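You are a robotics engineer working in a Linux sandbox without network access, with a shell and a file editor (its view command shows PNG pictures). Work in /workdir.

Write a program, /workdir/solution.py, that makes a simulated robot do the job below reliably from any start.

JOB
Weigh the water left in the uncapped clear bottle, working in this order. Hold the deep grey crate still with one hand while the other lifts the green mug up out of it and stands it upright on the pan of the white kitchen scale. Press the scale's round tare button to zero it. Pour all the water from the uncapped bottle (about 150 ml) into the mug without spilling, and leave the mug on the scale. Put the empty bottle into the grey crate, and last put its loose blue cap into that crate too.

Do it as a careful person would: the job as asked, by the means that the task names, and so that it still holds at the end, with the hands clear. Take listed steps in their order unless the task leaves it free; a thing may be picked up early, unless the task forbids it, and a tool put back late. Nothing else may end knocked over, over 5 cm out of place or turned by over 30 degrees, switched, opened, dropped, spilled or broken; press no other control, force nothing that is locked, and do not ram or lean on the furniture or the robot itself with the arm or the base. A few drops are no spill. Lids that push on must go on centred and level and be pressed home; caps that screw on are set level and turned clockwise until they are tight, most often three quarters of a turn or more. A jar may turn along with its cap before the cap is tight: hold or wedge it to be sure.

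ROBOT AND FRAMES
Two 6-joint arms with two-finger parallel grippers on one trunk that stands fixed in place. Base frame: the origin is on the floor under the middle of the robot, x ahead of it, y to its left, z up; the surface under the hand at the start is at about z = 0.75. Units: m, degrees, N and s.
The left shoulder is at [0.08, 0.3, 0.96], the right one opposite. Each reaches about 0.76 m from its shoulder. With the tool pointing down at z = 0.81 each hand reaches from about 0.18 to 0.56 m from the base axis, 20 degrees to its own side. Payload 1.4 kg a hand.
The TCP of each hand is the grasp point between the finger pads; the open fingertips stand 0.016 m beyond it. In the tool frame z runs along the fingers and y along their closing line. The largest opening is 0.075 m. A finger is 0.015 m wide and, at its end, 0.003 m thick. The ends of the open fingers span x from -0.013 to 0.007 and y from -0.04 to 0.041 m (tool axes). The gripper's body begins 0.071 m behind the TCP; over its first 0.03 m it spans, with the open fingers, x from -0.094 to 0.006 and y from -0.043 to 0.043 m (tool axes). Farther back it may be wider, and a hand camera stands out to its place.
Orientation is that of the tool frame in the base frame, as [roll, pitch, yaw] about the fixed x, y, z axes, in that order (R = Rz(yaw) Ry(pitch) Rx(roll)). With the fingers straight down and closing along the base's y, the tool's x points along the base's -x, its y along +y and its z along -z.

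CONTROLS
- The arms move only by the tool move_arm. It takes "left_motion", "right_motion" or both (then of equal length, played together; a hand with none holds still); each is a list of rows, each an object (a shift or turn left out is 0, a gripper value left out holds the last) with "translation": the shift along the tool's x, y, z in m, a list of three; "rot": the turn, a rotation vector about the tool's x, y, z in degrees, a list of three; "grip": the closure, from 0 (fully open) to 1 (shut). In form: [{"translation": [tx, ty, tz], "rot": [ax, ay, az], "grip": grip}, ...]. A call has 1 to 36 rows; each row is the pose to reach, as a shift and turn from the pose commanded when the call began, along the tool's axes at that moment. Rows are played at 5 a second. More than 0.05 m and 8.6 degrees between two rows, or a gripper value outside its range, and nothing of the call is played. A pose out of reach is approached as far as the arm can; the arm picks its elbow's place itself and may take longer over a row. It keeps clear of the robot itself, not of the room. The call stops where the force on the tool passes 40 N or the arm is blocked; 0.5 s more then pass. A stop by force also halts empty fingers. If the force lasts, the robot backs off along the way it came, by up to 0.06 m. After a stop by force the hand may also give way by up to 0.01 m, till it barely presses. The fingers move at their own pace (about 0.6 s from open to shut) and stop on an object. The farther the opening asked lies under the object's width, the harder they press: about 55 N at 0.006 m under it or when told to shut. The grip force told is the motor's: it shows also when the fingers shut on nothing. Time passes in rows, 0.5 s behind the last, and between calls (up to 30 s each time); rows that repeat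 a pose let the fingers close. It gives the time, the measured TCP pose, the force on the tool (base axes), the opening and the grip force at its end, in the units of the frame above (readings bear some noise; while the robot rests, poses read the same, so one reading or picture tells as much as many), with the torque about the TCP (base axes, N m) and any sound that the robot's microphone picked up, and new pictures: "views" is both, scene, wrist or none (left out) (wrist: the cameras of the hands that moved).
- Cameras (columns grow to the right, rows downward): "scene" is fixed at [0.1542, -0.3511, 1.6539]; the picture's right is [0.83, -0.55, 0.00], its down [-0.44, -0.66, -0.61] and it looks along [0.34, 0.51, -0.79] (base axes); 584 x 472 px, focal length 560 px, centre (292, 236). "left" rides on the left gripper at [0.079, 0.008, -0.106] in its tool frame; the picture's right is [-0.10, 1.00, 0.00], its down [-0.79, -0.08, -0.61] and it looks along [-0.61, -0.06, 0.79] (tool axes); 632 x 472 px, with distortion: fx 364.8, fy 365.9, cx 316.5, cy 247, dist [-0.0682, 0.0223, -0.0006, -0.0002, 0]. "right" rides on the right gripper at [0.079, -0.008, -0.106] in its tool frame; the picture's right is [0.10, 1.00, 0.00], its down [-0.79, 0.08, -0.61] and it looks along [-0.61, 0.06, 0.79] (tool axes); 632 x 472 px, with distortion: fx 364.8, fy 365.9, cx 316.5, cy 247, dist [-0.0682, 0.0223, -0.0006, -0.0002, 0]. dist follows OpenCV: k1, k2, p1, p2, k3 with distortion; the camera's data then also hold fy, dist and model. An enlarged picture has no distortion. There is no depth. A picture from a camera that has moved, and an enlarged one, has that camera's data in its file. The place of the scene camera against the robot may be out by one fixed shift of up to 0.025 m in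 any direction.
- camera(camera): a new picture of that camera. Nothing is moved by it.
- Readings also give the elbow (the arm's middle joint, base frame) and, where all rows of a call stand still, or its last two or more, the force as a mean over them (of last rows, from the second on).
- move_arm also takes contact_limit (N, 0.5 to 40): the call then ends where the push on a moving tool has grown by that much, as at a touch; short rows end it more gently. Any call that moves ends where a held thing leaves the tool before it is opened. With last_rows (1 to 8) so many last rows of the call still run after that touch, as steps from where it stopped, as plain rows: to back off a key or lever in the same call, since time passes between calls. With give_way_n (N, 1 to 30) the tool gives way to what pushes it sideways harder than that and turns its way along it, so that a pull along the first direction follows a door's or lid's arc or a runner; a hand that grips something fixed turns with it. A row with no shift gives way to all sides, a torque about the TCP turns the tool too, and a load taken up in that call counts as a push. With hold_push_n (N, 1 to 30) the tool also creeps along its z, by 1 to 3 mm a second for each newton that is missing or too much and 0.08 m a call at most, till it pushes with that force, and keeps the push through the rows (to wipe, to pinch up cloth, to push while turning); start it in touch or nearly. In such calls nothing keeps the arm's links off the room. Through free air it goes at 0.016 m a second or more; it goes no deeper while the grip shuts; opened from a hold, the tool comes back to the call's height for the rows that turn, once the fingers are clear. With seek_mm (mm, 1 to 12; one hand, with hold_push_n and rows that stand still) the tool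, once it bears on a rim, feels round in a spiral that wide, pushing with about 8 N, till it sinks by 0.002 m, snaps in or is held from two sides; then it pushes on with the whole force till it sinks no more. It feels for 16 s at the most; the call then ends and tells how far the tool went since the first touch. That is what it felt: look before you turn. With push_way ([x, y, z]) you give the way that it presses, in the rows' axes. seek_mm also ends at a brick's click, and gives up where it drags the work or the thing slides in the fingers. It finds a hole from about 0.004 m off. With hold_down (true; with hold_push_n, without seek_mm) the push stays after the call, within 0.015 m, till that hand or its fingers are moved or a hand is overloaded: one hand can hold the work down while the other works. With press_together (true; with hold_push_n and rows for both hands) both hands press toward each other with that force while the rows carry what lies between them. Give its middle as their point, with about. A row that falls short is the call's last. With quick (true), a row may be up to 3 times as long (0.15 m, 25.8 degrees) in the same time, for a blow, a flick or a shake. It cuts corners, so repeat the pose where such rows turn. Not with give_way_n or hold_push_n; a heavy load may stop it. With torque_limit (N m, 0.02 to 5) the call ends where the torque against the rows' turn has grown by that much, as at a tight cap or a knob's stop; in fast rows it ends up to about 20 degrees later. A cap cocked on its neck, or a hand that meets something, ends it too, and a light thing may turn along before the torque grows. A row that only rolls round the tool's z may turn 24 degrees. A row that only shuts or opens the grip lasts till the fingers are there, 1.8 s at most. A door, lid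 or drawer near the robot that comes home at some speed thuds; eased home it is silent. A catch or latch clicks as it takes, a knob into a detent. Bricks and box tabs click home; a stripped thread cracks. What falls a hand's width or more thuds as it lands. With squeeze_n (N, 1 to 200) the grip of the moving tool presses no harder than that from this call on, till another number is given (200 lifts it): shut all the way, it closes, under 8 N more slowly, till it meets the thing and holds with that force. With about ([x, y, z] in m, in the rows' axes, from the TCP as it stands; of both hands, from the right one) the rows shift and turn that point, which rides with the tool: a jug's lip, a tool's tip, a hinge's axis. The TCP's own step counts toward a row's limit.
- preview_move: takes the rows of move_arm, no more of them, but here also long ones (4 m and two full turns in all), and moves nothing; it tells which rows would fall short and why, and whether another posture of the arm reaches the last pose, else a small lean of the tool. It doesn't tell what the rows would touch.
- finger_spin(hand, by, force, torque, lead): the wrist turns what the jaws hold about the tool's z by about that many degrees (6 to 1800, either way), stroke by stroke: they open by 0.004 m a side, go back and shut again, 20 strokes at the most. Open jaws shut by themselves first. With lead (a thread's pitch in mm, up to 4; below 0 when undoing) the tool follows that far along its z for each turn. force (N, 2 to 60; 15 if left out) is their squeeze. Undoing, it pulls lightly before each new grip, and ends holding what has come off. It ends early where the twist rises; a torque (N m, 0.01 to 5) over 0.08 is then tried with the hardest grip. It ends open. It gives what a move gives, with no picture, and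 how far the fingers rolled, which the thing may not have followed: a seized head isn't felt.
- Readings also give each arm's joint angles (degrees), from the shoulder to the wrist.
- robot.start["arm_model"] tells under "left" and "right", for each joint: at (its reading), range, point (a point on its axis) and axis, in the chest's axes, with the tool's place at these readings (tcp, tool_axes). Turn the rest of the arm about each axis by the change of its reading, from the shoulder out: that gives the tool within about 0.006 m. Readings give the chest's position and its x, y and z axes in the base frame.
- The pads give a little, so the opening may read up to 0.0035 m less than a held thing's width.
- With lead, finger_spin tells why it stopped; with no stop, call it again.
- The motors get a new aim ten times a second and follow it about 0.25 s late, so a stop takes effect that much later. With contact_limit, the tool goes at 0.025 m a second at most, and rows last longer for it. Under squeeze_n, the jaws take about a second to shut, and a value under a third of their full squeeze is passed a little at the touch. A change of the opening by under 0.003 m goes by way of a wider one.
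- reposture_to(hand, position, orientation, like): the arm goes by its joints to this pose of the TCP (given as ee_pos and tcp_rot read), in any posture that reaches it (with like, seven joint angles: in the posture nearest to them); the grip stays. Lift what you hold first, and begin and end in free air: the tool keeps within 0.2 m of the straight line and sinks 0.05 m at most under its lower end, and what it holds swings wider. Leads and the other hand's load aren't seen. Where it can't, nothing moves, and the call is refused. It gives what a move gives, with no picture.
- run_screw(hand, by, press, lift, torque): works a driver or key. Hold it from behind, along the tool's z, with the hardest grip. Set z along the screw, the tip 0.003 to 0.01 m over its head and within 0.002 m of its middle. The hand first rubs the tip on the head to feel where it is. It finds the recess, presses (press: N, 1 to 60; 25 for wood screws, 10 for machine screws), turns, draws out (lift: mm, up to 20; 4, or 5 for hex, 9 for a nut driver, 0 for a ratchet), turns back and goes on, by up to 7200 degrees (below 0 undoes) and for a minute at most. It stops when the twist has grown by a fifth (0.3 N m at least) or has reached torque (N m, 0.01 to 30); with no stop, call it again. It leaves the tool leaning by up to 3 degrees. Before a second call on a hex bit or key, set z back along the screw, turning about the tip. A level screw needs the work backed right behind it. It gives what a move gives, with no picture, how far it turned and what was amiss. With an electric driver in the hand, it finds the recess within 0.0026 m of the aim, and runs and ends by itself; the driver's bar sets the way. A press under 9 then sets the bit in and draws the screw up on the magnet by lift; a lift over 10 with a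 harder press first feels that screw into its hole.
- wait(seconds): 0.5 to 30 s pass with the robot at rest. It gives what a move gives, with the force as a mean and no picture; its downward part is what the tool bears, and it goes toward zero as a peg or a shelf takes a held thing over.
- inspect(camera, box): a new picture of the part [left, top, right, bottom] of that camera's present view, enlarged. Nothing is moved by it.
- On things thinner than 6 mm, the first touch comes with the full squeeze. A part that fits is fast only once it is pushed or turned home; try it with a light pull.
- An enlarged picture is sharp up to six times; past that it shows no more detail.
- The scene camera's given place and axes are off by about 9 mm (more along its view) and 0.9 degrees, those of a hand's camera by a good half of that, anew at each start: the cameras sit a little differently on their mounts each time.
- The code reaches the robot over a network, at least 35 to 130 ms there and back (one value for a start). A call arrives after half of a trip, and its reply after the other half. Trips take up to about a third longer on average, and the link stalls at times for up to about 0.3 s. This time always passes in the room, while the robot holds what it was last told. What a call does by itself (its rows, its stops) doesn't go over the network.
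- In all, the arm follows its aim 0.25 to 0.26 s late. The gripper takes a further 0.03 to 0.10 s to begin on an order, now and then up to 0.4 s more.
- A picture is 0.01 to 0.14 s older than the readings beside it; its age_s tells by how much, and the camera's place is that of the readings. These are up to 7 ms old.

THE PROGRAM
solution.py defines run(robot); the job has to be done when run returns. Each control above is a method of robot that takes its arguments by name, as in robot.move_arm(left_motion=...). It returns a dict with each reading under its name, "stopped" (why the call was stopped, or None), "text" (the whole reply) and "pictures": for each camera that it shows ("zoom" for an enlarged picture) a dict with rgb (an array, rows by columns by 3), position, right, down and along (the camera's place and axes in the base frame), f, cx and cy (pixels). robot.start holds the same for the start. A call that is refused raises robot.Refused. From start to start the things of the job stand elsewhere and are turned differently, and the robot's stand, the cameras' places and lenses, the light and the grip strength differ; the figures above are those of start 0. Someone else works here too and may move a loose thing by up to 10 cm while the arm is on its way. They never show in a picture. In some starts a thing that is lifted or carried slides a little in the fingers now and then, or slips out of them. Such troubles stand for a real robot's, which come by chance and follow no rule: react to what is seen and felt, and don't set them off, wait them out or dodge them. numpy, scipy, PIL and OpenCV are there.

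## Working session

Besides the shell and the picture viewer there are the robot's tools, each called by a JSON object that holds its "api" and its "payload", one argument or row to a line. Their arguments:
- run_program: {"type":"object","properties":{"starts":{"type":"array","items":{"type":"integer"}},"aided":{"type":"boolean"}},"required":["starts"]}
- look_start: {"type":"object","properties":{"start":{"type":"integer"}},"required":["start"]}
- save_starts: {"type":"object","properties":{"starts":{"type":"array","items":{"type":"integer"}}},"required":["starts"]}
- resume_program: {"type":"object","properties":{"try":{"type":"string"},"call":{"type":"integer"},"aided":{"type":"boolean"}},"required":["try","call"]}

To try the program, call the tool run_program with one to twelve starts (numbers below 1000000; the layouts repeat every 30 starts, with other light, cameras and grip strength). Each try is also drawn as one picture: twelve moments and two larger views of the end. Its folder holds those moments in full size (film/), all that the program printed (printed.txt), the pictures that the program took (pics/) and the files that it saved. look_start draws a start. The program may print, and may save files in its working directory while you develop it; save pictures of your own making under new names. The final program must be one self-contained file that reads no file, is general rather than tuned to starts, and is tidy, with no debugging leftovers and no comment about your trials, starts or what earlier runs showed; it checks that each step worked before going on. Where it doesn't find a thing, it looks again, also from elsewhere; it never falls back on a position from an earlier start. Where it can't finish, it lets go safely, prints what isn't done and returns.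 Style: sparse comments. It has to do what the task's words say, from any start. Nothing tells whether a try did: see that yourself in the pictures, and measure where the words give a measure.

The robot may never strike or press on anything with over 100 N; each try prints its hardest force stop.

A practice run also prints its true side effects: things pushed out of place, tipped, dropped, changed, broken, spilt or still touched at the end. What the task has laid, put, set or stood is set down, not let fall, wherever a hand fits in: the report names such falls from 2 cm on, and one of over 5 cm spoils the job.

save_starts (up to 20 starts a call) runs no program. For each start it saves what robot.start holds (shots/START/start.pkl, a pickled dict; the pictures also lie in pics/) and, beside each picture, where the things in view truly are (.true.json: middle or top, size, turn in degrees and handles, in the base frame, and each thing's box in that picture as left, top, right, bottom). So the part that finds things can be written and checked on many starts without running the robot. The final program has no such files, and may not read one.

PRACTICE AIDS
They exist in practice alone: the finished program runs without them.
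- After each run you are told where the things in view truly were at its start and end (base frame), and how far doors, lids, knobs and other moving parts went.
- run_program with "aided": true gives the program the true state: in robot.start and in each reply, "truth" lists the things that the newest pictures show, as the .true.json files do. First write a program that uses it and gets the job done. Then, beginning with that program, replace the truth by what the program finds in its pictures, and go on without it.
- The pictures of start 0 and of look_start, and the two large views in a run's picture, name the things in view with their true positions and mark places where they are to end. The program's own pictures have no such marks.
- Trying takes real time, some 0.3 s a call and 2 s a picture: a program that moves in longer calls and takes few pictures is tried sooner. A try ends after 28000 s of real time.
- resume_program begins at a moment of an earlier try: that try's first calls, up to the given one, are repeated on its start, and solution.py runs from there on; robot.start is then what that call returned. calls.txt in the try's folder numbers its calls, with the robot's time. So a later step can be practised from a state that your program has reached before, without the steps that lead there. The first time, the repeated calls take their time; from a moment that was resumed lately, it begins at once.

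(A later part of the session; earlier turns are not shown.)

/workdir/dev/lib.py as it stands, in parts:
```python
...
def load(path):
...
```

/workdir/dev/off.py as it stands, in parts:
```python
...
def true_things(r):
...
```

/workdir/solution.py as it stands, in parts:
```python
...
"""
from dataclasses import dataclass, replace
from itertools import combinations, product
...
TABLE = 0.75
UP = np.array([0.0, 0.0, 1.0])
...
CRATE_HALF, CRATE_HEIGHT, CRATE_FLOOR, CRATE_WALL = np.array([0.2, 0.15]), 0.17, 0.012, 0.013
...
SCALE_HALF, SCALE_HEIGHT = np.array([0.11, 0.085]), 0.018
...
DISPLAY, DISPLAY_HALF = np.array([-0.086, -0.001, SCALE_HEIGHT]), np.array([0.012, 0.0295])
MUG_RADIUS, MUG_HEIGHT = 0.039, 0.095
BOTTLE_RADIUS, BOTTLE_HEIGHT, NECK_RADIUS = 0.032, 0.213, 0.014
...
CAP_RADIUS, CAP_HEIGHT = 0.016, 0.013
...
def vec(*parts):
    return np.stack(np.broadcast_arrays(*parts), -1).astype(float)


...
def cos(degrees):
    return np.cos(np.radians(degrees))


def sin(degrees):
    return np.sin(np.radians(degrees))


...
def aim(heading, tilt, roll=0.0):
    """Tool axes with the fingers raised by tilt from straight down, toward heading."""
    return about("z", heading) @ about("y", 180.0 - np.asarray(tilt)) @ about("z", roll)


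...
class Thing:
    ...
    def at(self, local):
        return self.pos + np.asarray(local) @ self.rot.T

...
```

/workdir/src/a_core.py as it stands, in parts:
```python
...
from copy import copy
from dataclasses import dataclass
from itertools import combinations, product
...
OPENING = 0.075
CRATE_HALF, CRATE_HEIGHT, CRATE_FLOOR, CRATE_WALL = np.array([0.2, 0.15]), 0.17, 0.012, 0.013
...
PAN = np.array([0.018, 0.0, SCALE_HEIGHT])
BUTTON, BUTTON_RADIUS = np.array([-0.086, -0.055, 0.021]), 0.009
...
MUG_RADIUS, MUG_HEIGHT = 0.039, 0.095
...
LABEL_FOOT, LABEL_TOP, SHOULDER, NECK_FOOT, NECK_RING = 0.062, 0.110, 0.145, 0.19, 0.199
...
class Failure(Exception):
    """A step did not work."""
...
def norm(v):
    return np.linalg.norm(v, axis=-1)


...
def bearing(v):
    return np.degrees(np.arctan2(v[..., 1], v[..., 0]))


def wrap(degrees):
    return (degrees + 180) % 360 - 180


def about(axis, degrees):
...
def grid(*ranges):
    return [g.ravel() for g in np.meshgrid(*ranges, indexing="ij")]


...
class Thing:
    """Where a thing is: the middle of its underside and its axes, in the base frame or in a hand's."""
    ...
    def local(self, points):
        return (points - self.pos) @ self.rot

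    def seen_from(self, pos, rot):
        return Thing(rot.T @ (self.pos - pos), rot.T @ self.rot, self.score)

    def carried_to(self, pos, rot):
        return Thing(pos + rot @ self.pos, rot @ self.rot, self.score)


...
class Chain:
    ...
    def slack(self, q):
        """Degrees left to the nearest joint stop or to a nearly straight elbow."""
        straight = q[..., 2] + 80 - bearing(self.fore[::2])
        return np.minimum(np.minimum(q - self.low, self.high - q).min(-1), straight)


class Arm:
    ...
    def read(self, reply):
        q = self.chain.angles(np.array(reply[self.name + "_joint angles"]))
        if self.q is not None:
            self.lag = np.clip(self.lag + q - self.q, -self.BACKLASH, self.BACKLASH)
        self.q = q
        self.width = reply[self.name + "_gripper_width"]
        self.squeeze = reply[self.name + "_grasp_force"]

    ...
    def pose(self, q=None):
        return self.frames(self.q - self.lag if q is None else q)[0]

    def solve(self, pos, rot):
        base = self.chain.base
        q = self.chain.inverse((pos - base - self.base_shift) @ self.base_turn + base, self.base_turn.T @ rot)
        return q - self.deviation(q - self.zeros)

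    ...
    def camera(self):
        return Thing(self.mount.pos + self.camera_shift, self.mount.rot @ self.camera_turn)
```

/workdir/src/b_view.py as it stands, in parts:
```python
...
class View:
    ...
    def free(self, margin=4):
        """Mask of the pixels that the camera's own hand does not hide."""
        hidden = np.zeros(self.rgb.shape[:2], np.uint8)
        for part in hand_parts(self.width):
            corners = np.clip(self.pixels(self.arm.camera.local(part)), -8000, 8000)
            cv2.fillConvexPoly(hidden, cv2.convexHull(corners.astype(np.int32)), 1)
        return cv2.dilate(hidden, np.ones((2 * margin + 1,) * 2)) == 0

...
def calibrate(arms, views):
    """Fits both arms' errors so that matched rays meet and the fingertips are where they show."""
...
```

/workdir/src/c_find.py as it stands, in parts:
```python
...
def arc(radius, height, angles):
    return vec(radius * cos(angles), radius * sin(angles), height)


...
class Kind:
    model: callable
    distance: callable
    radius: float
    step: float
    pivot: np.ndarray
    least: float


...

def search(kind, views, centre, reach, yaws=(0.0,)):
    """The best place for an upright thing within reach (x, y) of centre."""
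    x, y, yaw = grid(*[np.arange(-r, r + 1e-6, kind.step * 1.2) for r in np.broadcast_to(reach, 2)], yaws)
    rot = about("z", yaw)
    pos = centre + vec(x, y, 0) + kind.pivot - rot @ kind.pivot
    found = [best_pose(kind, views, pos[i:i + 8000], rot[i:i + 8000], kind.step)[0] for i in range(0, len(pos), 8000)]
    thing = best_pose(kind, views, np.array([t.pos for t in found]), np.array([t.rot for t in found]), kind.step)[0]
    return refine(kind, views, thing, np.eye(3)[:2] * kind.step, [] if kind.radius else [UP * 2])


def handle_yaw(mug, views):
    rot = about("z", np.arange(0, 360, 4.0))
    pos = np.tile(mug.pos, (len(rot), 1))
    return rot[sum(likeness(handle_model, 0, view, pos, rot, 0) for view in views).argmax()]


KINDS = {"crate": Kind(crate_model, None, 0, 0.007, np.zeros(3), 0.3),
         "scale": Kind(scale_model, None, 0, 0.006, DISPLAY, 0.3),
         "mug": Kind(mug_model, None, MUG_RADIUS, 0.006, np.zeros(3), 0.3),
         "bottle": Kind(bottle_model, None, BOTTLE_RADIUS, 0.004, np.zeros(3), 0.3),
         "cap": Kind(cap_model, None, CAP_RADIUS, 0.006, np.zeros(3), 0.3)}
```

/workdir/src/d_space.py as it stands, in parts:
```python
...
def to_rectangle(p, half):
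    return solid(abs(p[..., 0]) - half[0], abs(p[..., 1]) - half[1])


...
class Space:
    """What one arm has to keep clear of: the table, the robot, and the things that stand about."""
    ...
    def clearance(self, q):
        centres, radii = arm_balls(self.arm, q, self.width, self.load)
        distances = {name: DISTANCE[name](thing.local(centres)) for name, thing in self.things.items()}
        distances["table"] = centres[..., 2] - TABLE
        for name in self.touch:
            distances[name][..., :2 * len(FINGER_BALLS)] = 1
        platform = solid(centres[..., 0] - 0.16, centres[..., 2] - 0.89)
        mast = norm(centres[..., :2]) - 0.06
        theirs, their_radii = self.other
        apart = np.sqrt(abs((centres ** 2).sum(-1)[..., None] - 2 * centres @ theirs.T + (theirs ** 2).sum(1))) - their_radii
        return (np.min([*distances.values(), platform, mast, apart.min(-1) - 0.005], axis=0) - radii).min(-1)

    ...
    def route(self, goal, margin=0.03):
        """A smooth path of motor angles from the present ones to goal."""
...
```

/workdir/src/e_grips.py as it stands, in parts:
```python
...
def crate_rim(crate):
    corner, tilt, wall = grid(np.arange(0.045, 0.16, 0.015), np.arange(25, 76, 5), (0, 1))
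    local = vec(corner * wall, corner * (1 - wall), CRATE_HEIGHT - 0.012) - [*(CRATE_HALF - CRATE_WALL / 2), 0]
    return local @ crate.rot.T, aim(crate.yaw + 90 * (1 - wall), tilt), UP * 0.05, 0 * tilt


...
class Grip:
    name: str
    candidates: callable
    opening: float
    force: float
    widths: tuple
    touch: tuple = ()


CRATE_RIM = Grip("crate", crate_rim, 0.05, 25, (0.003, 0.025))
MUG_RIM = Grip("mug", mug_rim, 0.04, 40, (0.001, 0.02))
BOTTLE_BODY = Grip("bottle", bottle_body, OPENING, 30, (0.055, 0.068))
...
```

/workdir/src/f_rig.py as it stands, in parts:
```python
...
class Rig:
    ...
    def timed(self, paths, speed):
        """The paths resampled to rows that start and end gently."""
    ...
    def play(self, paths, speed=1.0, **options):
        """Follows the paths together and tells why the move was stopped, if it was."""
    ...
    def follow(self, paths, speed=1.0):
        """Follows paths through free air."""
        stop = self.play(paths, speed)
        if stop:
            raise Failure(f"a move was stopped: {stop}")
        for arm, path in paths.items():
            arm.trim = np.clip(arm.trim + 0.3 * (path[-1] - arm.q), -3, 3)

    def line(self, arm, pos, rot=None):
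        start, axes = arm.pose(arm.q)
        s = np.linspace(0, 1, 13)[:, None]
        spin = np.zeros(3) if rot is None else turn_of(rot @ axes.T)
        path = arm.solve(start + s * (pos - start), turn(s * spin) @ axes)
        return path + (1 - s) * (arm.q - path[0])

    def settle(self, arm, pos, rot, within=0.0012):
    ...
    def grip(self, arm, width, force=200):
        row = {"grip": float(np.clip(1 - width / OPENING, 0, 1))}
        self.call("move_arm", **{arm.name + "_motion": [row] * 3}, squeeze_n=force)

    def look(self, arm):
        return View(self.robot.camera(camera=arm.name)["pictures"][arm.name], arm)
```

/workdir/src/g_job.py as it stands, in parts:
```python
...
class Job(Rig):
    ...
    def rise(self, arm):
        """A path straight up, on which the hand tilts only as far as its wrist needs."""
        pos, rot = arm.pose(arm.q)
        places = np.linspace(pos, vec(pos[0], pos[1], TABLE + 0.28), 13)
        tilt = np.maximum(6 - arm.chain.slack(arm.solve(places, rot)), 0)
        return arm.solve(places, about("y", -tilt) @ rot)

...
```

```bash
cd /workdir && cat dev/lib.py dev/plan1.py dev/plan2.py dev/plan3.py dev/t9.py; ls runs | tail -15; ls runs/$(ls runs | tail -1); cat runs/$(ls runs | tail -1)/printed.txt | tail -30; cat shots/0/pics/*scene*.true.json | python -c "import sys,json; d=json.load(sys.stdin); [print(t) for t in d['things']]"
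```

```text
import pickle,json,glob,os,numpy as np,cv2
np.set_printoptions(precision=4,suppress=True,linewidth=170)
def load(path):
    if os.path.isdir(path): path=glob.glob(path+'/**/log.pkl',recursive=True)[0]
    out=[]
    with open(path,'rb') as f:
        while True:
            try: n,k,r=pickle.load(f)
            except EOFError: break
            for c,p in (r.get('pictures') or {}).items(): p['rgb']=cv2.imdecode(p['rgb'],1)
            out.append((n,k,r))
    return out
def mont(imgs,cols,scale=1.0):
    h=max(i.shape[0] for i in imgs);w=max(i.shape[1] for i in imgs)
    rows=(len(imgs)+cols-1)//cols
    M=np.zeros((rows*h,cols*w,3),np.uint8)
    for k,i in enumerate(imgs):
        M[(k//cols)*h:(k//cols)*h+i.shape[0],(k%cols)*w:(k%cols)*w+i.shape[1]]=i
    if scale!=1: M=cv2.resize(M,None,fx=scale,fy=scale,interpolation=cv2.INTER_AREA)
    return M
def lab(rgb,t):
    im=rgb[:,:,::-1].copy(); cv2.putText(im,str(t),(5,25),0,0.8,(255,0,255),2); return im
def proj(p,X):
    X=np.atleast_2d(X)-p['position']
    x,y,z=X@p['right'],X@p['down'],X@p['along']
    z=np.where(z>0.01,z,np.nan);x=x/z;y=y/z
    if 'dist' in p:
        k1,k2,p1,p2,k3=p['dist'];r2=x*x+y*y;r2=np.where(r2<2,r2,np.nan);g=1+k1*r2+k2*r2*r2
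        x,y=x*g+2*p1*x*y+p2*(r2+2*x*x),y*g+p1*(r2+2*y*y)+2*p2*x*y
    return np.c_[x*p['f']+p['cx'],y*p.get('fy',p['f'])+p['cy']]
def poly(im,uv,col,s=1):
    for a,b in zip(uv[:-1],uv[1:]):
        if np.isfinite(a).all() and np.isfinite(b).all() and abs(a).max()<3000 and abs(b).max()<3000: cv2.line(im,tuple(np.int32(((a+.5)*s-.5)*16)),tuple(np.int32(((b+.5)*s-.5)*16)),col,1,cv2.LINE_AA,4)
def rect(c,sx,sy,yaw,z):
    t=np.linspace(0,1,15)[:,None];P=np.array([[1,1],[-1,1],[-1,-1],[1,-1],[1,1]])*[sx/2,sy/2]
    Q=np.vstack([a+(b-a)*t for a,b in zip(P[:-1],P[1:])]);a=np.radians(yaw)
    Q=Q@np.array([[np.cos(a),np.sin(a)],[-np.sin(a),np.cos(a)]])+c[:2]
    return np.c_[Q,np.full(len(Q),z)]
def circ(c,r,z):
    t=np.linspace(0,2*np.pi,40);return np.c_[c[0]+r*np.cos(t),c[1]+r*np.sin(t),np.full(40,z)]
def truth(r): return {t['name']:t for t in r['truth']}
def overlay(im,p,T,col=(255,0,255),s=1):
    cr=T['spare crate'];sc=T['kitchen scale'];m=T['mug'];b=T['water bottle'];l=T['lid']
    c=cr.get('centre',cr.get('top'))
    for X in (rect(c,.4,.3,cr['yaw'],.92),rect(sc['centre'],.17,.22,sc['yaw'],.768),circ(m['centre'],.039,.857),circ(b['centre'],.032,.75),circ(b['centre'],.013,.963),circ(l['centre'],.016,.763),circ(np.array(sc['centre'])+[-.086,-.055,0],.009,.769)):
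        poly(im,proj(p,X),col,s)
from dev.plan0 import *
for n in (0,3,5,6,8,10,12,17):
    j=layout(n);T=j.things
    if len(T)<5: print(n,list(T));continue
    t0=time.time();L,R=j.arms;o=[]
    off,rot,back,cost=crate_rim(T['crate']);p=T['crate'].pos+off
    m=Space(R,L,T,.05,touch=('crate',)).merit([p,p+back],rot)
    for i in np.argsort(-m)[:(m>0).sum()]:
        R2=copy(R);R2.q=R.solve(p[i],rot[i]);R2.width=.01
        off2,rot2,back2,cost2=mug_rim(T['mug']);p2=T['mug'].pos+off2
        m2=Space(L,R2,T,.04,touch=('mug',)).merit([p2,p2+back2,p2+UP*.18],rot2)
        T2={k:v for k,v in T.items() if k!='mug'};p3=T['scale'].at(PAN)+off2
        m3=Space(L,R2,T2,.04).merit([p3,p3+back2],rot2)
        tilt=np.round(np.degrees(np.arccos(-rot2[:,2,2])));side=np.arange(len(tilt))%2
        best3=np.array([m3[(tilt==t)&(side==s)].max() for t,s in zip(tilt,side)])
        tot=np.minimum(np.minimum(m2,best3),m[i])-cost2;k=tot.argmax();k3=np.where((tilt==tilt[k])&(side==side[k]),m3,-9).argmax()
        o.append((tot[k],f"hold {np.round(off[i,:2],2)} {desc(rot[i])} m{m[i]:.2f} | mug {desc(rot2[k])} s{side[k]} m{m2[k]:.2f} | put {desc(rot2[k3])} m{m3[k3]:.2f}"))
    o.sort(reverse=True);print(n,T['crate'].pos[:2],T['bottle'].pos[:2],len(o),o[0][1] if o else '',round(time.time()-t0,1))
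from dev.plan0 import *
j=layout(int(sys.argv[1]));T=j.things;L,R=j.arms;R.q=j.lookout(R,.4,.45,1.05,0,25,0)
T2={k:v for k,v in T.items() if k!='mug'}
for what,c,sp in(('pick',T['mug'].pos,Space(L,R,T,.04,touch=('mug',))),('put',T['scale'].at(PAN),Space(L,R,T2,.04))):
  for side in(-90,90):
    print(what,side)
    H=np.arange(-90,61,10)
    print('   ',*[f'{h:6d}' for h in H])
    for t in range(20,66,5):
        q=L.solve(c+arc(.035,.083,H+side),aim(H,t));s=L.chain.slack(q);r=sp.clearance(q)
        print(t,' ',*[f'{a:3.0f}/{b*1000:<2.0f}' if a>0 and b>-.009 else '   .  ' for a,b in zip(s,r)])
from dev.plan0 import *
for n in (0,5,6,8,10,12,17):
    j=layout(n);T=j.things;L,R=j.arms
    T2={k:v for k,v in T.items() if k!='mug'}
    a,tilt,wall,roll=grid(np.arange(.05,.3,.015),np.arange(55,86,5),(0,1),(0.,))
    loc=vec(a*wall,a*(1-wall),.161)-[.1935,.1435,0];p=T['crate'].at(loc);rot=aim(90*(1-wall),tilt,roll)
    m=Space(R,L,T,.05).merit([p,p+UP*.05],rot);o=[]
    h,t,s,dx,dy=grid(np.arange(-60,61,10),np.arange(25,66,5),(-90,90),(-.02,0,.02),(-.02,0,.02))
    q=L.solve(T['scale'].at(PAN+vec(dx,dy,0))+arc(.035,.083,h+s),aim(h,t));ok=L.chain.slack(q)>5
    h2,t2,s2=grid(np.arange(-90,61,10),np.arange(25,66,5),(-90,90));p2=T['mug'].pos+arc(.035,.083,h2+s2);q2=L.solve(np.array([p2,p2+UP*.09,p2+UP*.18]),aim(h2,t2));ok2=L.chain.slack(q2).min(0)>5
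    for i in np.nonzero(m>.3)[0]:
        R2=copy(R);R2.q=R.solve(p[i],rot[i]);R2.width=.01
        r2=np.full(len(h2),-1.);r2[ok2]=Space(L,R2,T,.04,touch=('mug',)).clearance(q2[:,ok2]).min(0)
        pk=r2.reshape(-1,9,2).max(0)[(t.astype(int)-25)//5,(s>0)*1]
        r=np.full(len(q),-1.);r[ok]=Space(L,R2,T2,.04).clearance(q[ok]);k=np.minimum(r,pk).argmax()
        o.append((round(min(r[k],pk[k]),3),round(r[k],3),round(m[i],2),round(a[i],3),wall[i],tilt[i],'put',h[k],t[k],s[k],dx[k],dy[k]))
    print(n,T['crate'].pos[:2])
    for w in(0,1):
        for x in sorted([x for x in o if x[4]==w],reverse=True)[:2]: print('   ',*x)
from dev.off import *
for run in sorted(glob.glob('runs/006_*')):
    L,arms,V=survey(run);T=true_things(L[0][2]);Lv=[v for v in V if v.arm.side>0];Rv=[v for v in V if v.arm.side<0];o=[]
    for k,vs,c,r,yaws in(('crate',Lv,(.52,.24,.75),.13,np.arange(-16,17,4.)),('scale',V,(.48,-.06,.75),.15,np.arange(-30,31,15.)),('mug',Lv,(.48,.2,.762),.17,[0.]),('bottle',Rv,(.46,-.2,.75),.22,[0.]),('cap',Rv,(.55,-.18,.75),.24,[0.])):
        t=time.time();th=search(KINDS[k],vs,vec(*c),r,yaws)
        if k=='mug': th.rot=handle_yaw(th,vs)
        e=(th.pos-T[k].pos)*1000;z=refine(KINDS[k],vs,th,np.eye(3)*.002,[])
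        o.append(f"{k} {e[0]:5.1f} {e[1]:5.1f} z{(z.pos-th.pos)[2]*1000:4.1f} "+(f"{wrap(th.yaw-T[k].yaw):4.1f} " if k in('crate','scale','mug') else '')+f"s{th.score:.2f} {time.time()-t:.1f}s")
    print(run[14:].ljust(2),'|'.join(o))
002_start3
003_start0
003_start3
003_start4
004_start13
006_start0
006_start10
006_start12
006_start15
006_start17
006_start18
006_start3
006_start6
006_start7
006_start8
calls.txt
film
film.png
log.pkl
pics
printed.txt
solution.py
x.pkl
{'name': 'spare crate', 'centre': [0.51, 0.28, 0.835], 'size': [0.4, 0.3, 0.17], 'yaw': 0.0, 'tilt': 0, 'foot_top_z': [0.75, 0.92], 'handles': [[0.315, 0.28, 0.905], [0.705, 0.28, 0.905]], 'box': [148, 82, 411, 313]}
{'name': 'mug', 'centre': [0.462, 0.25, 0.809], 'size': [0.116, 0.078, 0.095], 'yaw': 180.0, 'tilt': 0, 'foot_top_z': [0.762, 0.857], 'handles': [[0.408, 0.25, 0.817]], 'box': [241, 185, 296, 242]}
{'name': 'kitchen scale pan', 'top': [0.498, -0.01, 0.768], 'size': [0.146, 0.14], 'yaw': -90.0}
{'name': 'kitchen scale tare button', 'centre': [0.394, -0.065, 0.769], 'handles': [[0.394, -0.065, 0.771]], 'moves': 'slides', 'axis': [0.0, 0.0, -1.0], 'now': -0.0, 'shut_open': [0.0, 0.002], 'box': [330, 369, 341, 380]}
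{'name': 'water bottle', 'centre': [0.4, -0.154, 0.856], 'size': [0.064, 0.064, 0.213], 'yaw': 150.0, 'tilt': 0, 'foot_top_z': [0.75, 0.963], 'box': [351, 358, 401, 426]}
{'name': 'lid', 'centre': [0.61, -0.13, 0.756], 'size': [0.032, 0.032, 0.013], 'yaw': -90.0, 'tilt': 0, 'foot_top_z': [0.75, 0.763], 'box': [445, 332, 465, 351]}
{'name': 'kitchen scale', 'centre': [0.48, -0.01, 0.759], 'size': [0.17, 0.22, 0.018], 'yaw': -90.0, 'tilt': 0, 'foot_top_z': [0.75, 0.768], 'box': [283, 267, 429, 393]}
```

View /workdir/start0/pics/000_scene.png

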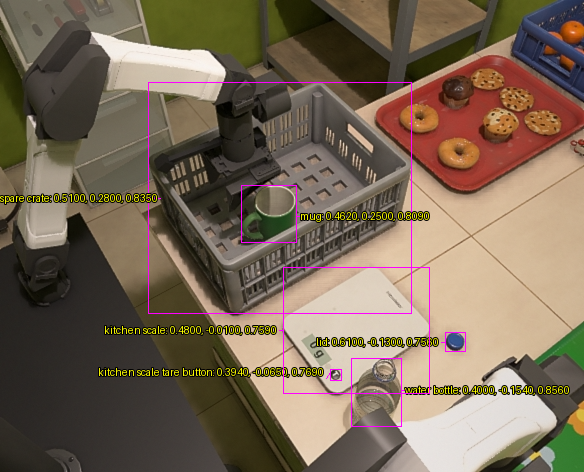

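```bash
cd /workdir && python - <<'EOF'
import re
p='src/c_find.py'; s=open(p).read()
s=s.replace("    distance: callable\n","").replace("    pivot: np.ndarray\n    least: float\n","    pivot: tuple = (0, 0, 0)\n    least: float = 0.3\n")
s=s[:s.index('KINDS = ')]+'''KINDS = {"crate": Kind(crate_model, 0, 0.007), "scale": Kind(scale_model, 0, 0.006, tuple(DISPLAY)),
         "mug": Kind(mug_model, MUG_RADIUS, 0.006), "bottle": Kind(bottle_model, BOTTLE_RADIUS, 0.004),
         "cap": Kind(cap_model, CAP_RADIUS, 0.006)}
'''
open(p,'w').write(s)
p='src/e_grips.py'; s=open(p).read()
s=s.replace("corner, tilt, wall = grid(np.arange(0.045, 0.16, 0.015), np.arange(25, 76, 5), (0, 1))","corner, tilt, wall = grid(np.arange(0.05, 0.16, 0.015), np.arange(55, 81, 5), (0, 1))")
s=s.replace("CRATE_HEIGHT - 0.012)","CRATE_HEIGHT - 0.009)")
s=s.replace('MUG_RIM = Grip("mug", mug_rim, 0.04, 40, (0.001, 0.02))','MUG_RIM = Grip("mug", mug_rim, 0.04, 40, (0.001, 0.02), ("mug",), 0.18)')
s=s.replace("    touch: tuple = ()\n","    touch: tuple = ()\n    lift: float = 0.05\n")
open(p,'w').write(s)
EOF
git mv -k src/g_job.py src/h_job.py 2>/dev/null; [ -f src/g_job.py ] && mv src/g_job.py src/h_job.py
cat > src/g_hands.py <<'EOF'


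# ---------------------------------------------------------------- handling things

class Handler(Rig):
    """Keeps track of where the things are, and looks at, picks up and sets down one of them."""
    # Look-outs of the left hand, mirrored for the right: x, y, z, heading, tilt, roll.
    SURVEY = [(0.41, 0.36, 1.04, -55, 33, 0), (0.34, 0.28, 1.04, 0, 15, 0), (0.23, 0.27, 1.05, -35, 27, -45),
              (0.22, 0.24, 1.04, -15, 18, -10), (0.48, 0.21, 1.06, -35, 25, -75), (0.37, 0.20, 1.05, 35, 25, 75),
              (0.41, 0.15, 1.05, -50, 28, 75), (0.25, 0.16, 1.12, -30, 30, -5), (0.32, 0.11, 1.04, 30, 28, 0),
              (0.37, 0.08, 1.04, -15, 25, -5)]
    REST = (0.33, 0.34, 1.06, -15, 30, 0)

    def __init__(self, robot):
        super().__init__(robot)
        self.things = {}

    def other(self, arm):
        return self.arms[arm is self.left]

    def lookout(self, arm, x, y, z, heading, tilt, roll):
        return arm.solve(vec(x, y * arm.side, z), aim(heading * arm.side, tilt, roll * arm.side))

    def posed(self, arm, q=None):
        """A copy of the arm at other angles, or at rest, to plan with."""
        twin = copy(arm)
        twin.q = self.lookout(arm, *self.REST) if q is None else q
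        return twin

    def space(self, arm, width=None, touch=(), load=None, other=None):
        load = load or arm.load
        things = {name: thing for name, thing in self.things.items() if not load or name != load[0]}
        return Space(arm, other or self.other(arm), things, arm.width if width is None else width, load, touch)

    def travel(self, arm, goal):
        self.follow({arm: self.space(arm).route(goal)}, 0.8 if arm.load else 1.0)

    def rest(self, arm):
        self.travel(arm, self.lookout(arm, *self.REST))

    def slide(self, arm, pos, rot=None, speed=0.5):
        self.follow({arm: self.line(arm, pos, rot)}, speed)

    def rise(self, arm):
        """A path straight up, on which the hand tilts only as far as its wrist needs."""
        pos, rot = arm.pose(arm.q)
        places = np.linspace(pos, vec(pos[0], pos[1], TABLE + 0.28), 13)
        tilt = np.maximum(6 - arm.chain.slack(arm.solve(places, rot)), 0)
        return arm.solve(places, about("y", -tilt) @ rot)

    def survey(self):
        views = []
        for poses in zip(self.SURVEY[::-1], self.SURVEY):
            self.follow({arm: np.linspace(arm.q, self.lookout(arm, *pose), 13) for arm, pose in zip(self.arms, poses)})
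            views += [self.look(arm) for arm in self.arms]
        return views

    def in_crate(self, pos):
        return "crate" in self.things and to_rectangle(self.things["crate"].local(pos), CRATE_HALF) < 0

    def floor(self, pos):
        """The height of the surface that lies under pos."""
        if self.in_crate(pos):
            return TABLE + CRATE_FLOOR
        on_scale = "scale" in self.things and to_rectangle(self.things["scale"].local(pos), SCALE_HALF) < 0
        return TABLE + SCALE_HEIGHT * on_scale

    def spot(self, name, views, reach=0.13):
        """Seeks a thing in the views, around where it was last known to be."""
        kind, last = KINDS[name], self.things[name]
        yaws = [last.yaw] if kind.radius else last.yaw + np.arange(-8, 9, 4)
        found = search(kind, views, last.pos, reach, yaws)
        if found.score > kind.least:
            self.things[name] = found
        return found.score > kind.least

    def viewpoints(self, arm, target, distance):
        """Motor angles from which the arm's camera shows target, the best first and each from another side."""
        heading, tilt = grid(np.arange(-90, 91, 15), np.arange(10, 61, 10))
        rot = aim(heading, tilt)
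        pos = target - rot @ (arm.camera.pos + distance * vec(-sin(20), 0, cos(20)))
        merit = self.space(arm).merit([pos], rot) - abs(tilt - 30) / 100 - norm(pos - arm.pose()[0])
        while merit.max() > -np.inf:
            best = merit.argmax()
            yield arm.solve(pos[best], rot[best])
            merit[abs(heading - heading[best]) < 40] = -np.inf

    def find(self, arm, name):
        """Looks at a thing from where the hand is and, if it does not show, from elsewhere."""
        views = [self.look(arm)]
        if self.spot(name, views):
            return
        for q in self.viewpoints(arm, self.things[name].pos + UP * 0.05, 0.38):
            self.travel(arm, q)
            views.append(self.look(arm))
            if self.spot(name, views):
                return
        raise Failure(f"the {name} is not to be seen")

    def grips(self, arm, grip, thing=None, other=None):
        """The candidates for a grip: poses, ways back, merits."""
        thing = thing or self.things[grip.name]
        offset, rot, back, cost = grip.candidates(thing)
        pos, back = thing.pos + offset, np.broadcast_to(back, offset.shape)
        space = self.space(arm, grip.opening, grip.touch, other=other)
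        space.things[grip.name] = thing
        return pos, rot, back, space.merit([pos, pos + back / 2, pos + back, pos + UP * grip.lift], rot) - cost

    def choose(self, arm, grip, onward):
        """The best grip, given the merit of what follows from it."""
        pos, rot, back, merit = self.grips(arm, grip)
        best, most = None, -np.inf
        for i in np.argsort(-merit):
            if merit[i] + 1 <= most or merit[i] == -np.inf:
                break
            total = merit[i] + onward(pos[i], rot[i])
            if total > most:
                best, most = i, total
        if best is None:
            raise Failure(f"the {arm.name} hand has no way to take the {grip.name}")
        return pos[best], rot[best], back[best]

    def take(self, arm, grip, onward):
        """Closes the fingers on a thing and tells where it is in the hand."""
        self.grip(arm, grip.opening)
        for _ in range(4):
            pos, rot, back = self.choose(arm, grip, onward)
            held = self.things[grip.name].seen_from(pos, rot)
            self.travel(arm, arm.solve(pos + back, rot))
            self.find(arm, grip.name)
            found = self.things[grip.name].at(held.local(np.zeros(3)))
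            if norm(found - pos) < 0.008 and norm(arm.pose()[0] - pos - back) < 0.01:
                break
        else:
            raise Failure(f"the {grip.name} does not stay in one place")
        self.settle(arm, found + back, rot)
        self.slide(arm, found, rot, 0.4)
        self.settle(arm, found, rot)
        self.grip(arm, 0, grip.force)
        if not grip.widths[0] < arm.width < grip.widths[1]:
            self.grip(arm, grip.opening)
            self.slide(arm, found + back, rot)
            raise Failure(f"the fingers missed the {grip.name}")
        return held

    def pick(self, arm, grip, onward):
        """Takes and lifts a thing; onward gives the merit of what follows for a place of it in the hand."""
        held = self.take(arm, grip, lambda pos, rot: onward(self.things[grip.name].seen_from(pos, rot)))
        del self.things[grip.name]
        arm.load = grip.name, held
        self.slide(arm, arm.pose(arm.q)[0] + UP * grip.lift)

    def placings(self, arm, grip, held, spots, other=None):
        """The candidates for standing a held thing on one of the spots (x, y, z, cost): poses, ways back, merits."""
        index, yaw = grid(np.arange(len(spots)), np.arange(0, 360, 10))
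        rot = about("z", yaw) @ held.rot.T
        pos = spots[index, :3] - rot @ held.pos
        back = grip.back(rot)
        loaded = self.space(arm, grip.opening, grip.touch, (grip.name, held), other)
        merit = loaded.merit([pos + UP * 0.03, pos + UP * grip.lift], rot)
        loaded.load = None
        return pos, rot, back, np.minimum(merit, loaded.merit([pos, pos + back], rot)) - spots[index, 3]

    def press_down(self, arm, pos, rot, lag):
        """Lowers the hand to pos and, if need be, past it, till it lags behind its aim by that much."""
        self.slide(arm, pos + UP * 0.012, rot, 0.4)
        self.settle(arm, pos + UP * 0.012, rot)
        steps = pos + UP * np.arange(0.012, -0.025, -0.003)[:, None]
        for above, below in zip(steps, steps[1:]):
            if self.play({arm: arm.solve(np.array([above, below]), rot)}) or arm.pose(arm.q)[0][2] - below[2] > lag:
                return
        raise Failure(f"the {arm.name} hand meets nothing where it should")

    def put(self, arm, grip, spots):
        name, held = arm.load
        pos, rot, back, merit = self.placings(arm, grip, held, spots)
        best = merit.argmax()
        if merit[best] == -np.inf:
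            raise Failure(f"there is no room to set the {name} down")
        pos, rot, back = pos[best], rot[best], back[best]
        self.travel(arm, arm.solve(pos + UP * grip.lift, rot))
        self.press_down(arm, pos, rot, 0.004)
        self.things[name], arm.load = held.carried_to(pos, rot), None
        self.grip(arm, grip.opening)
        self.slide(arm, arm.pose(arm.q)[0] + back, rot)
        self.find(arm, name)
EOF
```

```text
(no output)
```

```bash
cd /workdir && python - <<'EOF'
p='src/c_find.py'; s=open(p).read()
s=s.replace("    pivot: tuple = (0, 0, 0)\n","    yaws: tuple = (0,)\n    pivot: tuple = (0, 0, 0)\n")
s=s[:s.index('KINDS = ')]+'''KINDS = {"crate": Kind(crate_model, 0, 0.007, range(-16, 17, 4)),
         "scale": Kind(scale_model, 0, 0.006, range(-30, 31, 15), tuple(DISPLAY)),
         "mug": Kind(mug_model, MUG_RADIUS, 0.006),
         "bottle": Kind(bottle_model, BOTTLE_RADIUS, 0.004),
         "cap": Kind(cap_model, CAP_RADIUS, 0.006)}
'''
s=s.replace('''def search(kind, views, centre, reach, yaws=(0.0,)):
    """The best place for an upright thing within reach (x, y) of centre."""
    x, y, yaw = grid(*[np.arange(-r, r + 1e-6, kind.step * 1.2) for r in np.broadcast_to(reach, 2)], yaws)
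    rot = about("z", yaw)
    pos = centre + vec(x, y, 0)''','''def search(kind, views, guess, reach):
    """The best place for an upright thing within reach of a guess."""
    x, y, yaw = grid(*[np.arange(-reach, reach, kind.step * 1.2)] * 2, kind.yaws)
    rot = about("z", guess.yaw + yaw)
    pos = guess.pos + vec(x, y, 0)''')
open(p,'w').write(s)
p='src/g_hands.py'; s=open(p).read()
s=s.replace('''        kind, last = KINDS[name], self.things[name]
        yaws = [last.yaw] if kind.radius else last.yaw + np.arange(-8, 9, 4)
        found = search(kind, views, last.pos, reach, yaws)
''','''        kind = KINDS[name]
        found = search(kind, views, self.things[name], reach)
''')
s=s.replace('''        offset, rot, back, cost = grip.candidates(thing)
        pos, back = thing.pos + offset, np.broadcast_to(back, offset.shape)
''','''        offset, rot, cost = grip.candidates(thing)
        pos, back = thing.pos + offset, grip.back(rot)
''')
s=s.replace('''    def find(self, arm, name):''','''    def find(self, arm, name, reach=0.13):''').replace("if self.spot(name, views):","if self.spot(name, views, reach):")
open(p,'w').write(s)
EOF
cat > src/e_grips.py <<'EOF'


# ---------------------------------------------------------------- grips
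# Each function lists candidates: the TCP's offset from the thing, the tool's axes, and a cost.

def crate_rim(crate):
    corner, tilt, wall = grid(np.arange(0.05, 0.16, 0.015), np.arange(55, 81, 5), (0, 1))
    local = vec(corner * wall, corner * (1 - wall), CRATE_HEIGHT - 0.009) - [*(CRATE_HALF - CRATE_WALL / 2), 0]
    return local @ crate.rot.T, aim(crate.yaw + 90 * (1 - wall), tilt), tilt / 500


def mug_rim(mug):
    heading, tilt, side = grid(np.arange(-90, 61, 10), np.arange(25, 56, 5), (-90, 90))
    by_handle = np.maximum(70 - abs(wrap(heading + side - mug.yaw)), 0)
    return arc(MUG_RADIUS - 0.004, MUG_HEIGHT - 0.012, heading + side), aim(heading, tilt), by_handle / 30 + tilt / 500


def bottle_body(bottle):
    heading, tilt, height = grid(np.arange(-40, 111, 10), np.arange(60, 86, 5), (0.09, 0.105, 0.12))
    return arc(0.002, height, heading), aim(heading, tilt), abs(height - 0.1) * 4 + abs(tilt - 80) / 150


def bottle_neck(bottle):
    heading, tilt = grid(np.arange(-40, 111, 10), np.arange(30, 71, 5))
    return arc(-0.004, NECK_RING + 0.006, heading), aim(heading, tilt), abs(tilt - 55) / 150


def fingertip(tilt):
    """The lowest edge of a tilted fingertip: how far ahead of the TCP and how far below it."""
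    return 0.016 * sin(tilt) - 0.006 * cos(tilt), 0.016 * cos(tilt) + 0.006 * sin(tilt)


def cap_sides(cap):
    heading, tilt = grid(np.arange(-110, 111, 10), np.arange(0, 46, 5))
    ahead, below = fingertip(tilt)
    return arc(-ahead - 0.005, below + 0.002, heading), aim(heading, tilt), tilt / 150


def tare_button(scale):
    heading, tilt = grid(np.arange(-110, 111, 10), np.arange(5, 41, 5))
    ahead, below = fingertip(tilt)
    return scale.rot @ BUTTON + arc(-ahead, below, heading), aim(heading, tilt), abs(tilt - 15) / 100


@dataclass
class Grip:
    name: str
    candidates: callable
    opening: float
    force: float = 0
    widths: tuple = ()
    touch: tuple = ()
    lift: float = 0.05
    from_above: bool = False

    def back(self, rot):
        """The way out of the grip."""
        return np.broadcast_to(UP * 0.055, rot.shape[:-1]) if self.from_above else rot[..., 2] * -0.075


CRATE_RIM = Grip("crate", crate_rim, 0.05, 25, (0.003, 0.025), from_above=True)
MUG_RIM = Grip("mug", mug_rim, 0.04, 40, (0.001, 0.02), ("mug",), 0.18, from_above=True)
TARE = Grip("scale", tare_button, 0.0, touch=("scale", "table"), from_above=True)
BOTTLE_BODY = Grip("bottle", bottle_body, OPENING, 30, (0.055, 0.068), ("bottle",))
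BOTTLE_NECK = Grip("bottle", bottle_neck, 0.06, 25, (0.02, 0.036), ("bottle",))
CAP_SIDES = Grip("cap", cap_sides, 0.056, 20, (0.024, 0.035), ("cap", "table"))
EOF
cat > src/h_job.py <<'EOF'


# ---------------------------------------------------------------- the job

class Job(Handler):
    def orient(self):
        self.follow({arm: self.rise(arm) for arm in self.arms})
        views = self.survey()
        calibrate(self.arms, views)
        for name, arm, x, y, reach in (("crate", self.left, 0.5, 0.22, 0.17), ("scale", self.right, 0.47, -0.05, 0.2),
                                       ("mug", self.left, 0.48, 0.2, 0.2), ("bottle", self.right, 0.45, -0.2, 0.22),
                                       ("cap", self.right, 0.52, -0.2, 0.24)):
            self.things[name] = Thing(vec(x, y, TABLE + CRATE_FLOOR * (name == "mug")), np.eye(3))
            if not self.spot(name, [view for view in views if view.arm is arm or name == "scale"], reach):
                self.find(arm, name, reach)
        self.things["mug"].rot = handle_yaw(self.things["mug"], views)

    def pan_spots(self):
        x, y = grid(*[(-0.018, 0, 0.018)] * 2)
        return np.c_[self.things["scale"].at(PAN + vec(x, y, 0)), np.hypot(x, y) * 8]

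    def stand_mug(self):
        left, right = self.arms

        def mug_merit(pos, rot):
            holding = self.posed(right, right.solve(pos, rot))
            holding.width = CRATE_WALL
            on_pan = [Thing(spot[:3], self.things["mug"].rot) for spot in self.pan_spots()[::2]]
            placing = max(self.grips(left, replace(MUG_RIM, lift=0.03), mug, holding)[3].max() for mug in on_pan)
            return (self.grips(left, MUG_RIM, other=holding)[3].max() + max(placing, -1)) / 2

        def pan_merit(held):
            return max(self.placings(left, MUG_RIM, held, self.pan_spots(), other)[3].max() - cost
                       for other, cost in ((right, 0), (self.posed(right), 2)))

        self.take(right, CRATE_RIM, mug_merit)
        self.pick(left, MUG_RIM, pan_merit)
        if self.placings(left, MUG_RIM, left.load[1], self.pan_spots())[3].max() == -np.inf:
            self.let_go_of_crate()
        self.put(left, MUG_RIM, self.pan_spots())
        self.rest(left)
        self.let_go_of_crate()

    def let_go_of_crate(self):
        if self.right.width < CRATE_RIM.widths[1]:
            self.grip(self.right, CRATE_RIM.opening)
            self.slide(self.right, self.right.pose(self.right.q)[0] + UP * 0.055)
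            self.rest(self.right)

    def tare(self):
        arm = max(self.arms, key=lambda arm: self.grips(arm, TARE)[3].max())
        pos, rot = self.approach(arm, TARE, lambda pos, rot: 1)
        self.press_down(arm, pos, rot, 0.005)
        self.slide(arm, pos + TARE.back(rot), rot)
        self.find(arm, "scale")
EOF
python - <<'EOF'
p='/workdir/src/g_hands.py'; s=open(p).read()
a=s.index("    def take("); b=s.index("    def placings(")
s=s[:a]+'''    def approach(self, arm, grip, onward):
        """Brings the hand to the start of its way in, with the thing in fresh view, and tells the pose of the grip."""
        self.grip(arm, grip.opening)
        for _ in range(4):
            pos, rot = self.choose(arm, grip, onward)
            before, start = self.things[grip.name], pos + grip.back(rot)
            self.travel(arm, arm.solve(start, rot))
            self.find(arm, grip.name)
            found = self.things[grip.name].at(before.local(pos))
            if norm(found - pos) < 0.008 and norm(arm.pose()[0] - start) < 0.01:
                return found, rot
        raise Failure(f"the {grip.name} does not stay in one place")

    def take(self, arm, grip, onward):
        """Closes the fingers on a thing and tells where it is in the hand."""
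        pos, rot = self.approach(arm, grip, onward)
        self.settle(arm, pos + grip.back(rot), rot)
        self.slide(arm, pos, rot, 0.4)
        self.settle(arm, pos, rot)
        self.grip(arm, 0, grip.force)
        if not grip.widths[0] < arm.width < grip.widths[1]:
            self.grip(arm, grip.opening)
            self.slide(arm, pos + grip.back(rot), rot)
            raise Failure(f"the fingers missed the {grip.name}")
        return self.things[grip.name].seen_from(pos, rot)

    def pick(self, arm, grip, onward):
        """Takes and lifts a thing; onward gives the merit of what follows for a place of it in the hand."""
        held = self.take(arm, grip, lambda pos, rot: onward(self.things[grip.name].seen_from(pos, rot)))
        del self.things[grip.name]
        arm.load = grip.name, held
        self.slide(arm, arm.pose(arm.q)[0] + UP * grip.lift)

'''+s[b:]
s=s.replace("        pos, rot, back, merit = self.grips(arm, grip)\n","        pos, rot, merit = self.grips(arm, grip)\n")
s=s.replace("return pos[best], rot[best], back[best]\n\n    def approach","return pos[best], rot[best]\n\n    def approach")
s=s.replace("return pos, rot, back, space.merit","return pos, rot, space.merit")
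s=s.replace("        back = grip.back(rot)\n        loaded","        loaded")
s=s.replace("return pos, rot, back, np.minimum(merit, loaded.merit([pos, pos + back], rot))","return pos, rot, np.minimum(merit, loaded.merit([pos, pos + grip.back(rot)], rot))")
s=s.replace("pos, rot, back, merit = self.placings","pos, rot, merit = self.placings").replace("pos, rot, back = pos[best], rot[best], back[best]","pos, rot = pos[best], rot[best]").replace("[0] + back, rot)","[0] + grip.back(rot), rot)")
s=s.replace("poses, ways back, merits","poses and merits")
open(p,'w').write(s)
p='/workdir/src/h_job.py'; s=open(p).read()
s=s.replace("[3].max()","[2].max()")
open(p,'w').write(s)
p='/workdir/src/a_core.py'; s=open(p).read()
s=s.replace("from dataclasses import dataclass","from dataclasses import dataclass, replace")
open(p,'w').write(s)
EOF
cat > dev/sim.py <<'EOF'
# kinematic stand-in for the robot: checks the planning offline with true places
from dev.off import *
def desc(rot):
    z=rot[:,2];return f"h{bearing(-rot[:,0]+z):.0f} t{np.degrees(np.arccos(-z[2])):.0f}"
WID={'crate':.012,'mug':.004,'cap':.031}
class Dry(Job):
    verbose=True
    def __init__(s,n,shift={}):
        class Rb: pass
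        rb=Rb();rb.start=pickle.load(open(f'shots/{n}/start.pkl','rb'));super().__init__(rb);T=[]
        for f in glob.glob(f'shots/{n}/pics/*.true.json'): T+=json.load(open(f))['things']
        s.things=true_things({'truth':T});s.notes=[];s.rows=0;s.minroom=1
        if 'mug' not in s.things: s.things['mug']=Thing(s.things['crate'].at([-.029,-.03,.012]),about('z',180.))
        if 'cap' not in s.things: s.things['cap']=Thing(s.things['scale'].at([.13,-.12,0]),np.eye(3))
        for k,v in shift.items(): s.things[k].pos=s.things[k].pos+v
        for a,p in zip(s.arms,(s.SURVEY[0],s.SURVEY[-1])): a.q=s.lookout(a,*p)
    def play(s,paths,speed=1,**o):
        s.rows+=len(list(s.timed(paths,speed).values())[0])+4
        for a,p in paths.items():
            if a.chain.slack(p).min()<0: s.notes.append(f'LIMIT {a.name} {a.chain.slack(p).min():.1f}')
            a.q=p[-1]
    def grip(s,arm,w,force=200): arm.width=w if w or force==200 else s.gw
    def take(s,arm,grip,onward):
        s.gw=np.mean(grip.widths);return super().take(arm,grip,onward)
    def choose(s,arm,grip,onward):
        t=time.time();p,r=super().choose(arm,grip,onward)
        s.notes.append(f"{arm.name[0]}:{grip.candidates.__name__} {desc(r)} {np.round(p-s.things[grip.name].pos,2)} m{s.space(arm,grip.opening,grip.touch).merit([p[None]],r[None])[0]:.1f} {time.time()-t:.0f}s");return p,r
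    def find(s,*a,**k): pass
    def look(s,arm): pass
    def press_down(s,arm,pos,rot,lag):
        s.slide(arm,pos,rot)
        if arm.load:
            l=arm.load;arm.load=None;c=s.space(arm,touch=('table',)).clearance(arm.q);arm.load=l
            s.notes.append(f"put {np.round(l[1].carried_to(pos,rot).pos[:2],2)} {desc(rot)} c{c*1000:.0f}")
    def let_go_of_crate(s):
        if s.left.load: s.notes.append('EARLY')
        super().let_go_of_crate()
if __name__=='__main__':
    steps=sys.argv[1].split(',')
    for n in map(int,sys.argv[2:]):
        j=Dry(n);t=time.time();c=j.things['crate'].pos[:2]
        try:
            for st in steps: getattr(j,st)()
        except Failure as e: j.notes.append('FAIL '+str(e))
        print(n,c,f'{time.time()-t:.0f}s rows{j.rows}',' | '.join(j.notes))
EOF
python -m dev.sim stand_mug,tare 0 5 6 10 17
```

```text
Traceback (most recent call last):
  File "/workdir/dev/sim.py", line 43, in <module>
    for st in steps: getattr(j,st)()
                     ~~~~~~~~~~~~~^^
  File "/workdir/src/h_job.py", line 37, in stand_mug
    self.pick(left, MUG_RIM, pan_merit)
    ~~~~~~~~~^^^^^^^^^^^^^^^^^^^^^^^^^^
  File "/workdir/src/g_hands.py", line 150, in pick
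    held = self.take(arm, grip, lambda pos, rot: onward(self.things[grip.name].seen_from(pos, rot)))
  File "/workdir/dev/sim.py", line 24, in take
    s.gw=np.mean(grip.widths);return super().take(arm,grip,onward)
                                     ~~~~~~~~~~~~^^^^^^^^^^^^^^^^^
  File "/workdir/src/g_hands.py", line 137, in take
    pos, rot = self.approach(arm, grip, onward)
               ~~~~~~~~~~~~~^^^^^^^^^^^^^^^^^^^
  File "/workdir/src/g_hands.py", line 126, in approach
    pos, rot = self.choose(arm, grip, onward)
               ~~~~~~~~~~~^^^^^^^^^^^^^^^^^^^
  File "/workdir/dev/sim.py", line 26, in choose
    t=time.time();p,r=super().choose(arm,grip,onward)
                      ~~~~~~~~~~~~~~^^^^^^^^^^^^^^^^^
  File "/workdir/src/g_hands.py", line 115, in choose
    total = merit[i] + onward(pos[i], rot[i])
                       ~~~~~~^^^^^^^^^^^^^^^^
  File "/workdir/src/g_hands.py", line 150, in <lambda>
    held = self.take(arm, grip, lambda pos, rot: onward(self.things[grip.name].seen_from(pos, rot)))
                                                 ~~~~~~^^^^^^^^^^^^^^^^^^^^^^^^^^^^^^^^^^^^^^^^^^^^
  File "/workdir/src/h_job.py", line 33, in pan_merit
    return max(self.placings(left, MUG_RIM, held, self.pan_spots(), other)[2].max() - cost
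  File "/workdir/src/h_job.py", line 33, in <genexpr>
    return max(self.placings(left, MUG_RIM, held, self.pan_spots(), other)[2].max() - cost
               ~~~~~~~~~~~~~^^^^^^^^^^^^^^^^^^^^^^^^^^^^^^^^^^^^^^^^^^^^^^
  File "/workdir/src/g_hands.py", line 161, in placings
    merit = loaded.merit([pos + UP * 0.03, pos + UP * grip.lift], rot)
  File "/workdir/src/d_space.py", line 103, in merit
    room[slack > 3] = self.clearance(q[:, slack > 3]).min(0)
                      ~~~~~~~~~~~~~~^^^^^^^^^^^^^^^^^
  File "/workdir/src/d_space.py", line 91, in clearance
    distances[name][..., :2 * len(FINGER_BALLS)] = 1
    ~~~~~~~~~^^^^^^
KeyError: 'mug'
```

```bash
cd /workdir && python - <<'EOF'
p='/workdir/src/d_space.py'; s=open(p).read()
s=s.replace("        for name in self.touch:\n","        for name in distances.keys() & self.touch:\n")
open(p,'w').write(s)
p='/workdir/src/e_grips.py'; s=open(p).read()
s=s.replace("    lift: float = 0.05\n","").replace('("mug",), 0.18, from','("mug",), from')
open(p,'w').write(s)
p='/workdir/src/g_hands.py'; s=open(p).read()
s=s.replace('''    def floor(self, pos):''','''    def lift(self, pos):
        """How far a thing that stands at pos has to rise to be free."""
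        return UP * np.where(self.in_crate(pos), CRATE_HEIGHT + 0.01, 0.05)[..., None]

    def floor(self, pos):''')
s=s.replace('''        return "crate" in self.things and to_rectangle(self.things["crate"].local(pos), CRATE_HALF) < 0''','''        return to_rectangle(self.things["crate"].local(pos), CRATE_HALF - CRATE_WALL) < 0''')
s=s.replace('''        on_scale = "scale" in self.things and to_rectangle(self.things["scale"].local(pos), SCALE_HALF) < 0
        return TABLE + SCALE_HEIGHT * on_scale''','''        return TABLE + SCALE_HEIGHT * (to_rectangle(self.things["scale"].local(pos), SCALE_HALF) < 0)''')
s=s.replace("pos + back, pos + UP * grip.lift], rot) - cost","pos + back, pos + self.lift(thing.pos) * bool(grip.widths)], rot) - cost")
s=s.replace('''        del self.things[grip.name]
        arm.load = grip.name, held
        self.slide(arm, arm.pose(arm.q)[0] + UP * grip.lift)''','''        arm.load = grip.name, held
        self.slide(arm, arm.pose(arm.q)[0] + self.lift(self.things.pop(grip.name).pos))''')
s=s.replace("[pos + UP * 0.03, pos + UP * grip.lift]","[pos + UP * 0.03, pos + self.lift(spots[index, :3])]")
s=s.replace('''        pos, rot = pos[best], rot[best]
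        self.travel(arm, arm.solve(pos + UP * grip.lift, rot))''','''        pos, rot = pos[best], rot[best]
        self.travel(arm, arm.solve(pos + self.lift(pos + rot @ held.pos), rot))''')
open(p,'w').write(s)
p='/workdir/src/h_job.py'; s=open(p).read()
s=s.replace("replace(MUG_RIM, lift=0.03)","MUG_RIM")
open(p,'w').write(s)
p='/workdir/src/a_core.py'; s=open(p).read()
s=s.replace("import dataclass, replace","import dataclass")
open(p,'w').write(s)
EOF
python -m dev.sim stand_mug,tare 0 5 6 10 17
```

```text
0 [0.51 0.28] 4s rows246 r:crate_rim h0 t65 [-0.11 -0.14  0.16] m0.7 1s | l:mug_rim h-40 t35 [0.02 0.03 0.08] m1.0 0s | put [ 0.5  -0.01] h-10 t35 c16 | r:tare_button h-30 t40 [-0.09 -0.05  0.04] m0.5 0s
5 [0.467 0.279] 3s rows246 r:crate_rim h0 t65 [-0.11 -0.14  0.16] m0.7 1s | l:mug_rim h-30 t35 [0.02 0.03 0.08] m1.0 0s | put [ 0.45 -0.01] h0 t35 c29 | l:tare_button h-110 t5 [-0.09 -0.06  0.04] m0.6 0s
6 [0.51 0.18] 5s rows234 r:crate_rim h0 t65 [-0.11 -0.14  0.16] m0.7 1s | l:mug_rim h-30 t40 [0.02 0.03 0.08] m1.0 0s | put [ 0.5  -0.11] h-20 t40 c2 | r:tare_button h50 t40 [-0.09 -0.06  0.04] m0.9 0s
10 [0.56 0.28] 5s rows249 r:crate_rim h0 t75 [-0.1  -0.14  0.16] m0.2 1s | l:mug_rim h-40 t35 [0.02 0.03 0.08] m1.0 0s | put [ 0.53 -0.01] h0 t35 c25 | l:tare_button h20 t40 [-0.09 -0.06  0.04] m0.1 0s
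17 [0.56 0.18] 5s rows246 r:crate_rim h90 t55 [-0.19 -0.05  0.16] m0.7 1s | l:mug_rim h-30 t45 [0.02 0.03 0.08] m1.0 0s | EARLY | put [ 0.55 -0.11] h-20 t45 c33 | r:tare_button h-20 t20 [-0.09 -0.06  0.04] m0.4 0s
```

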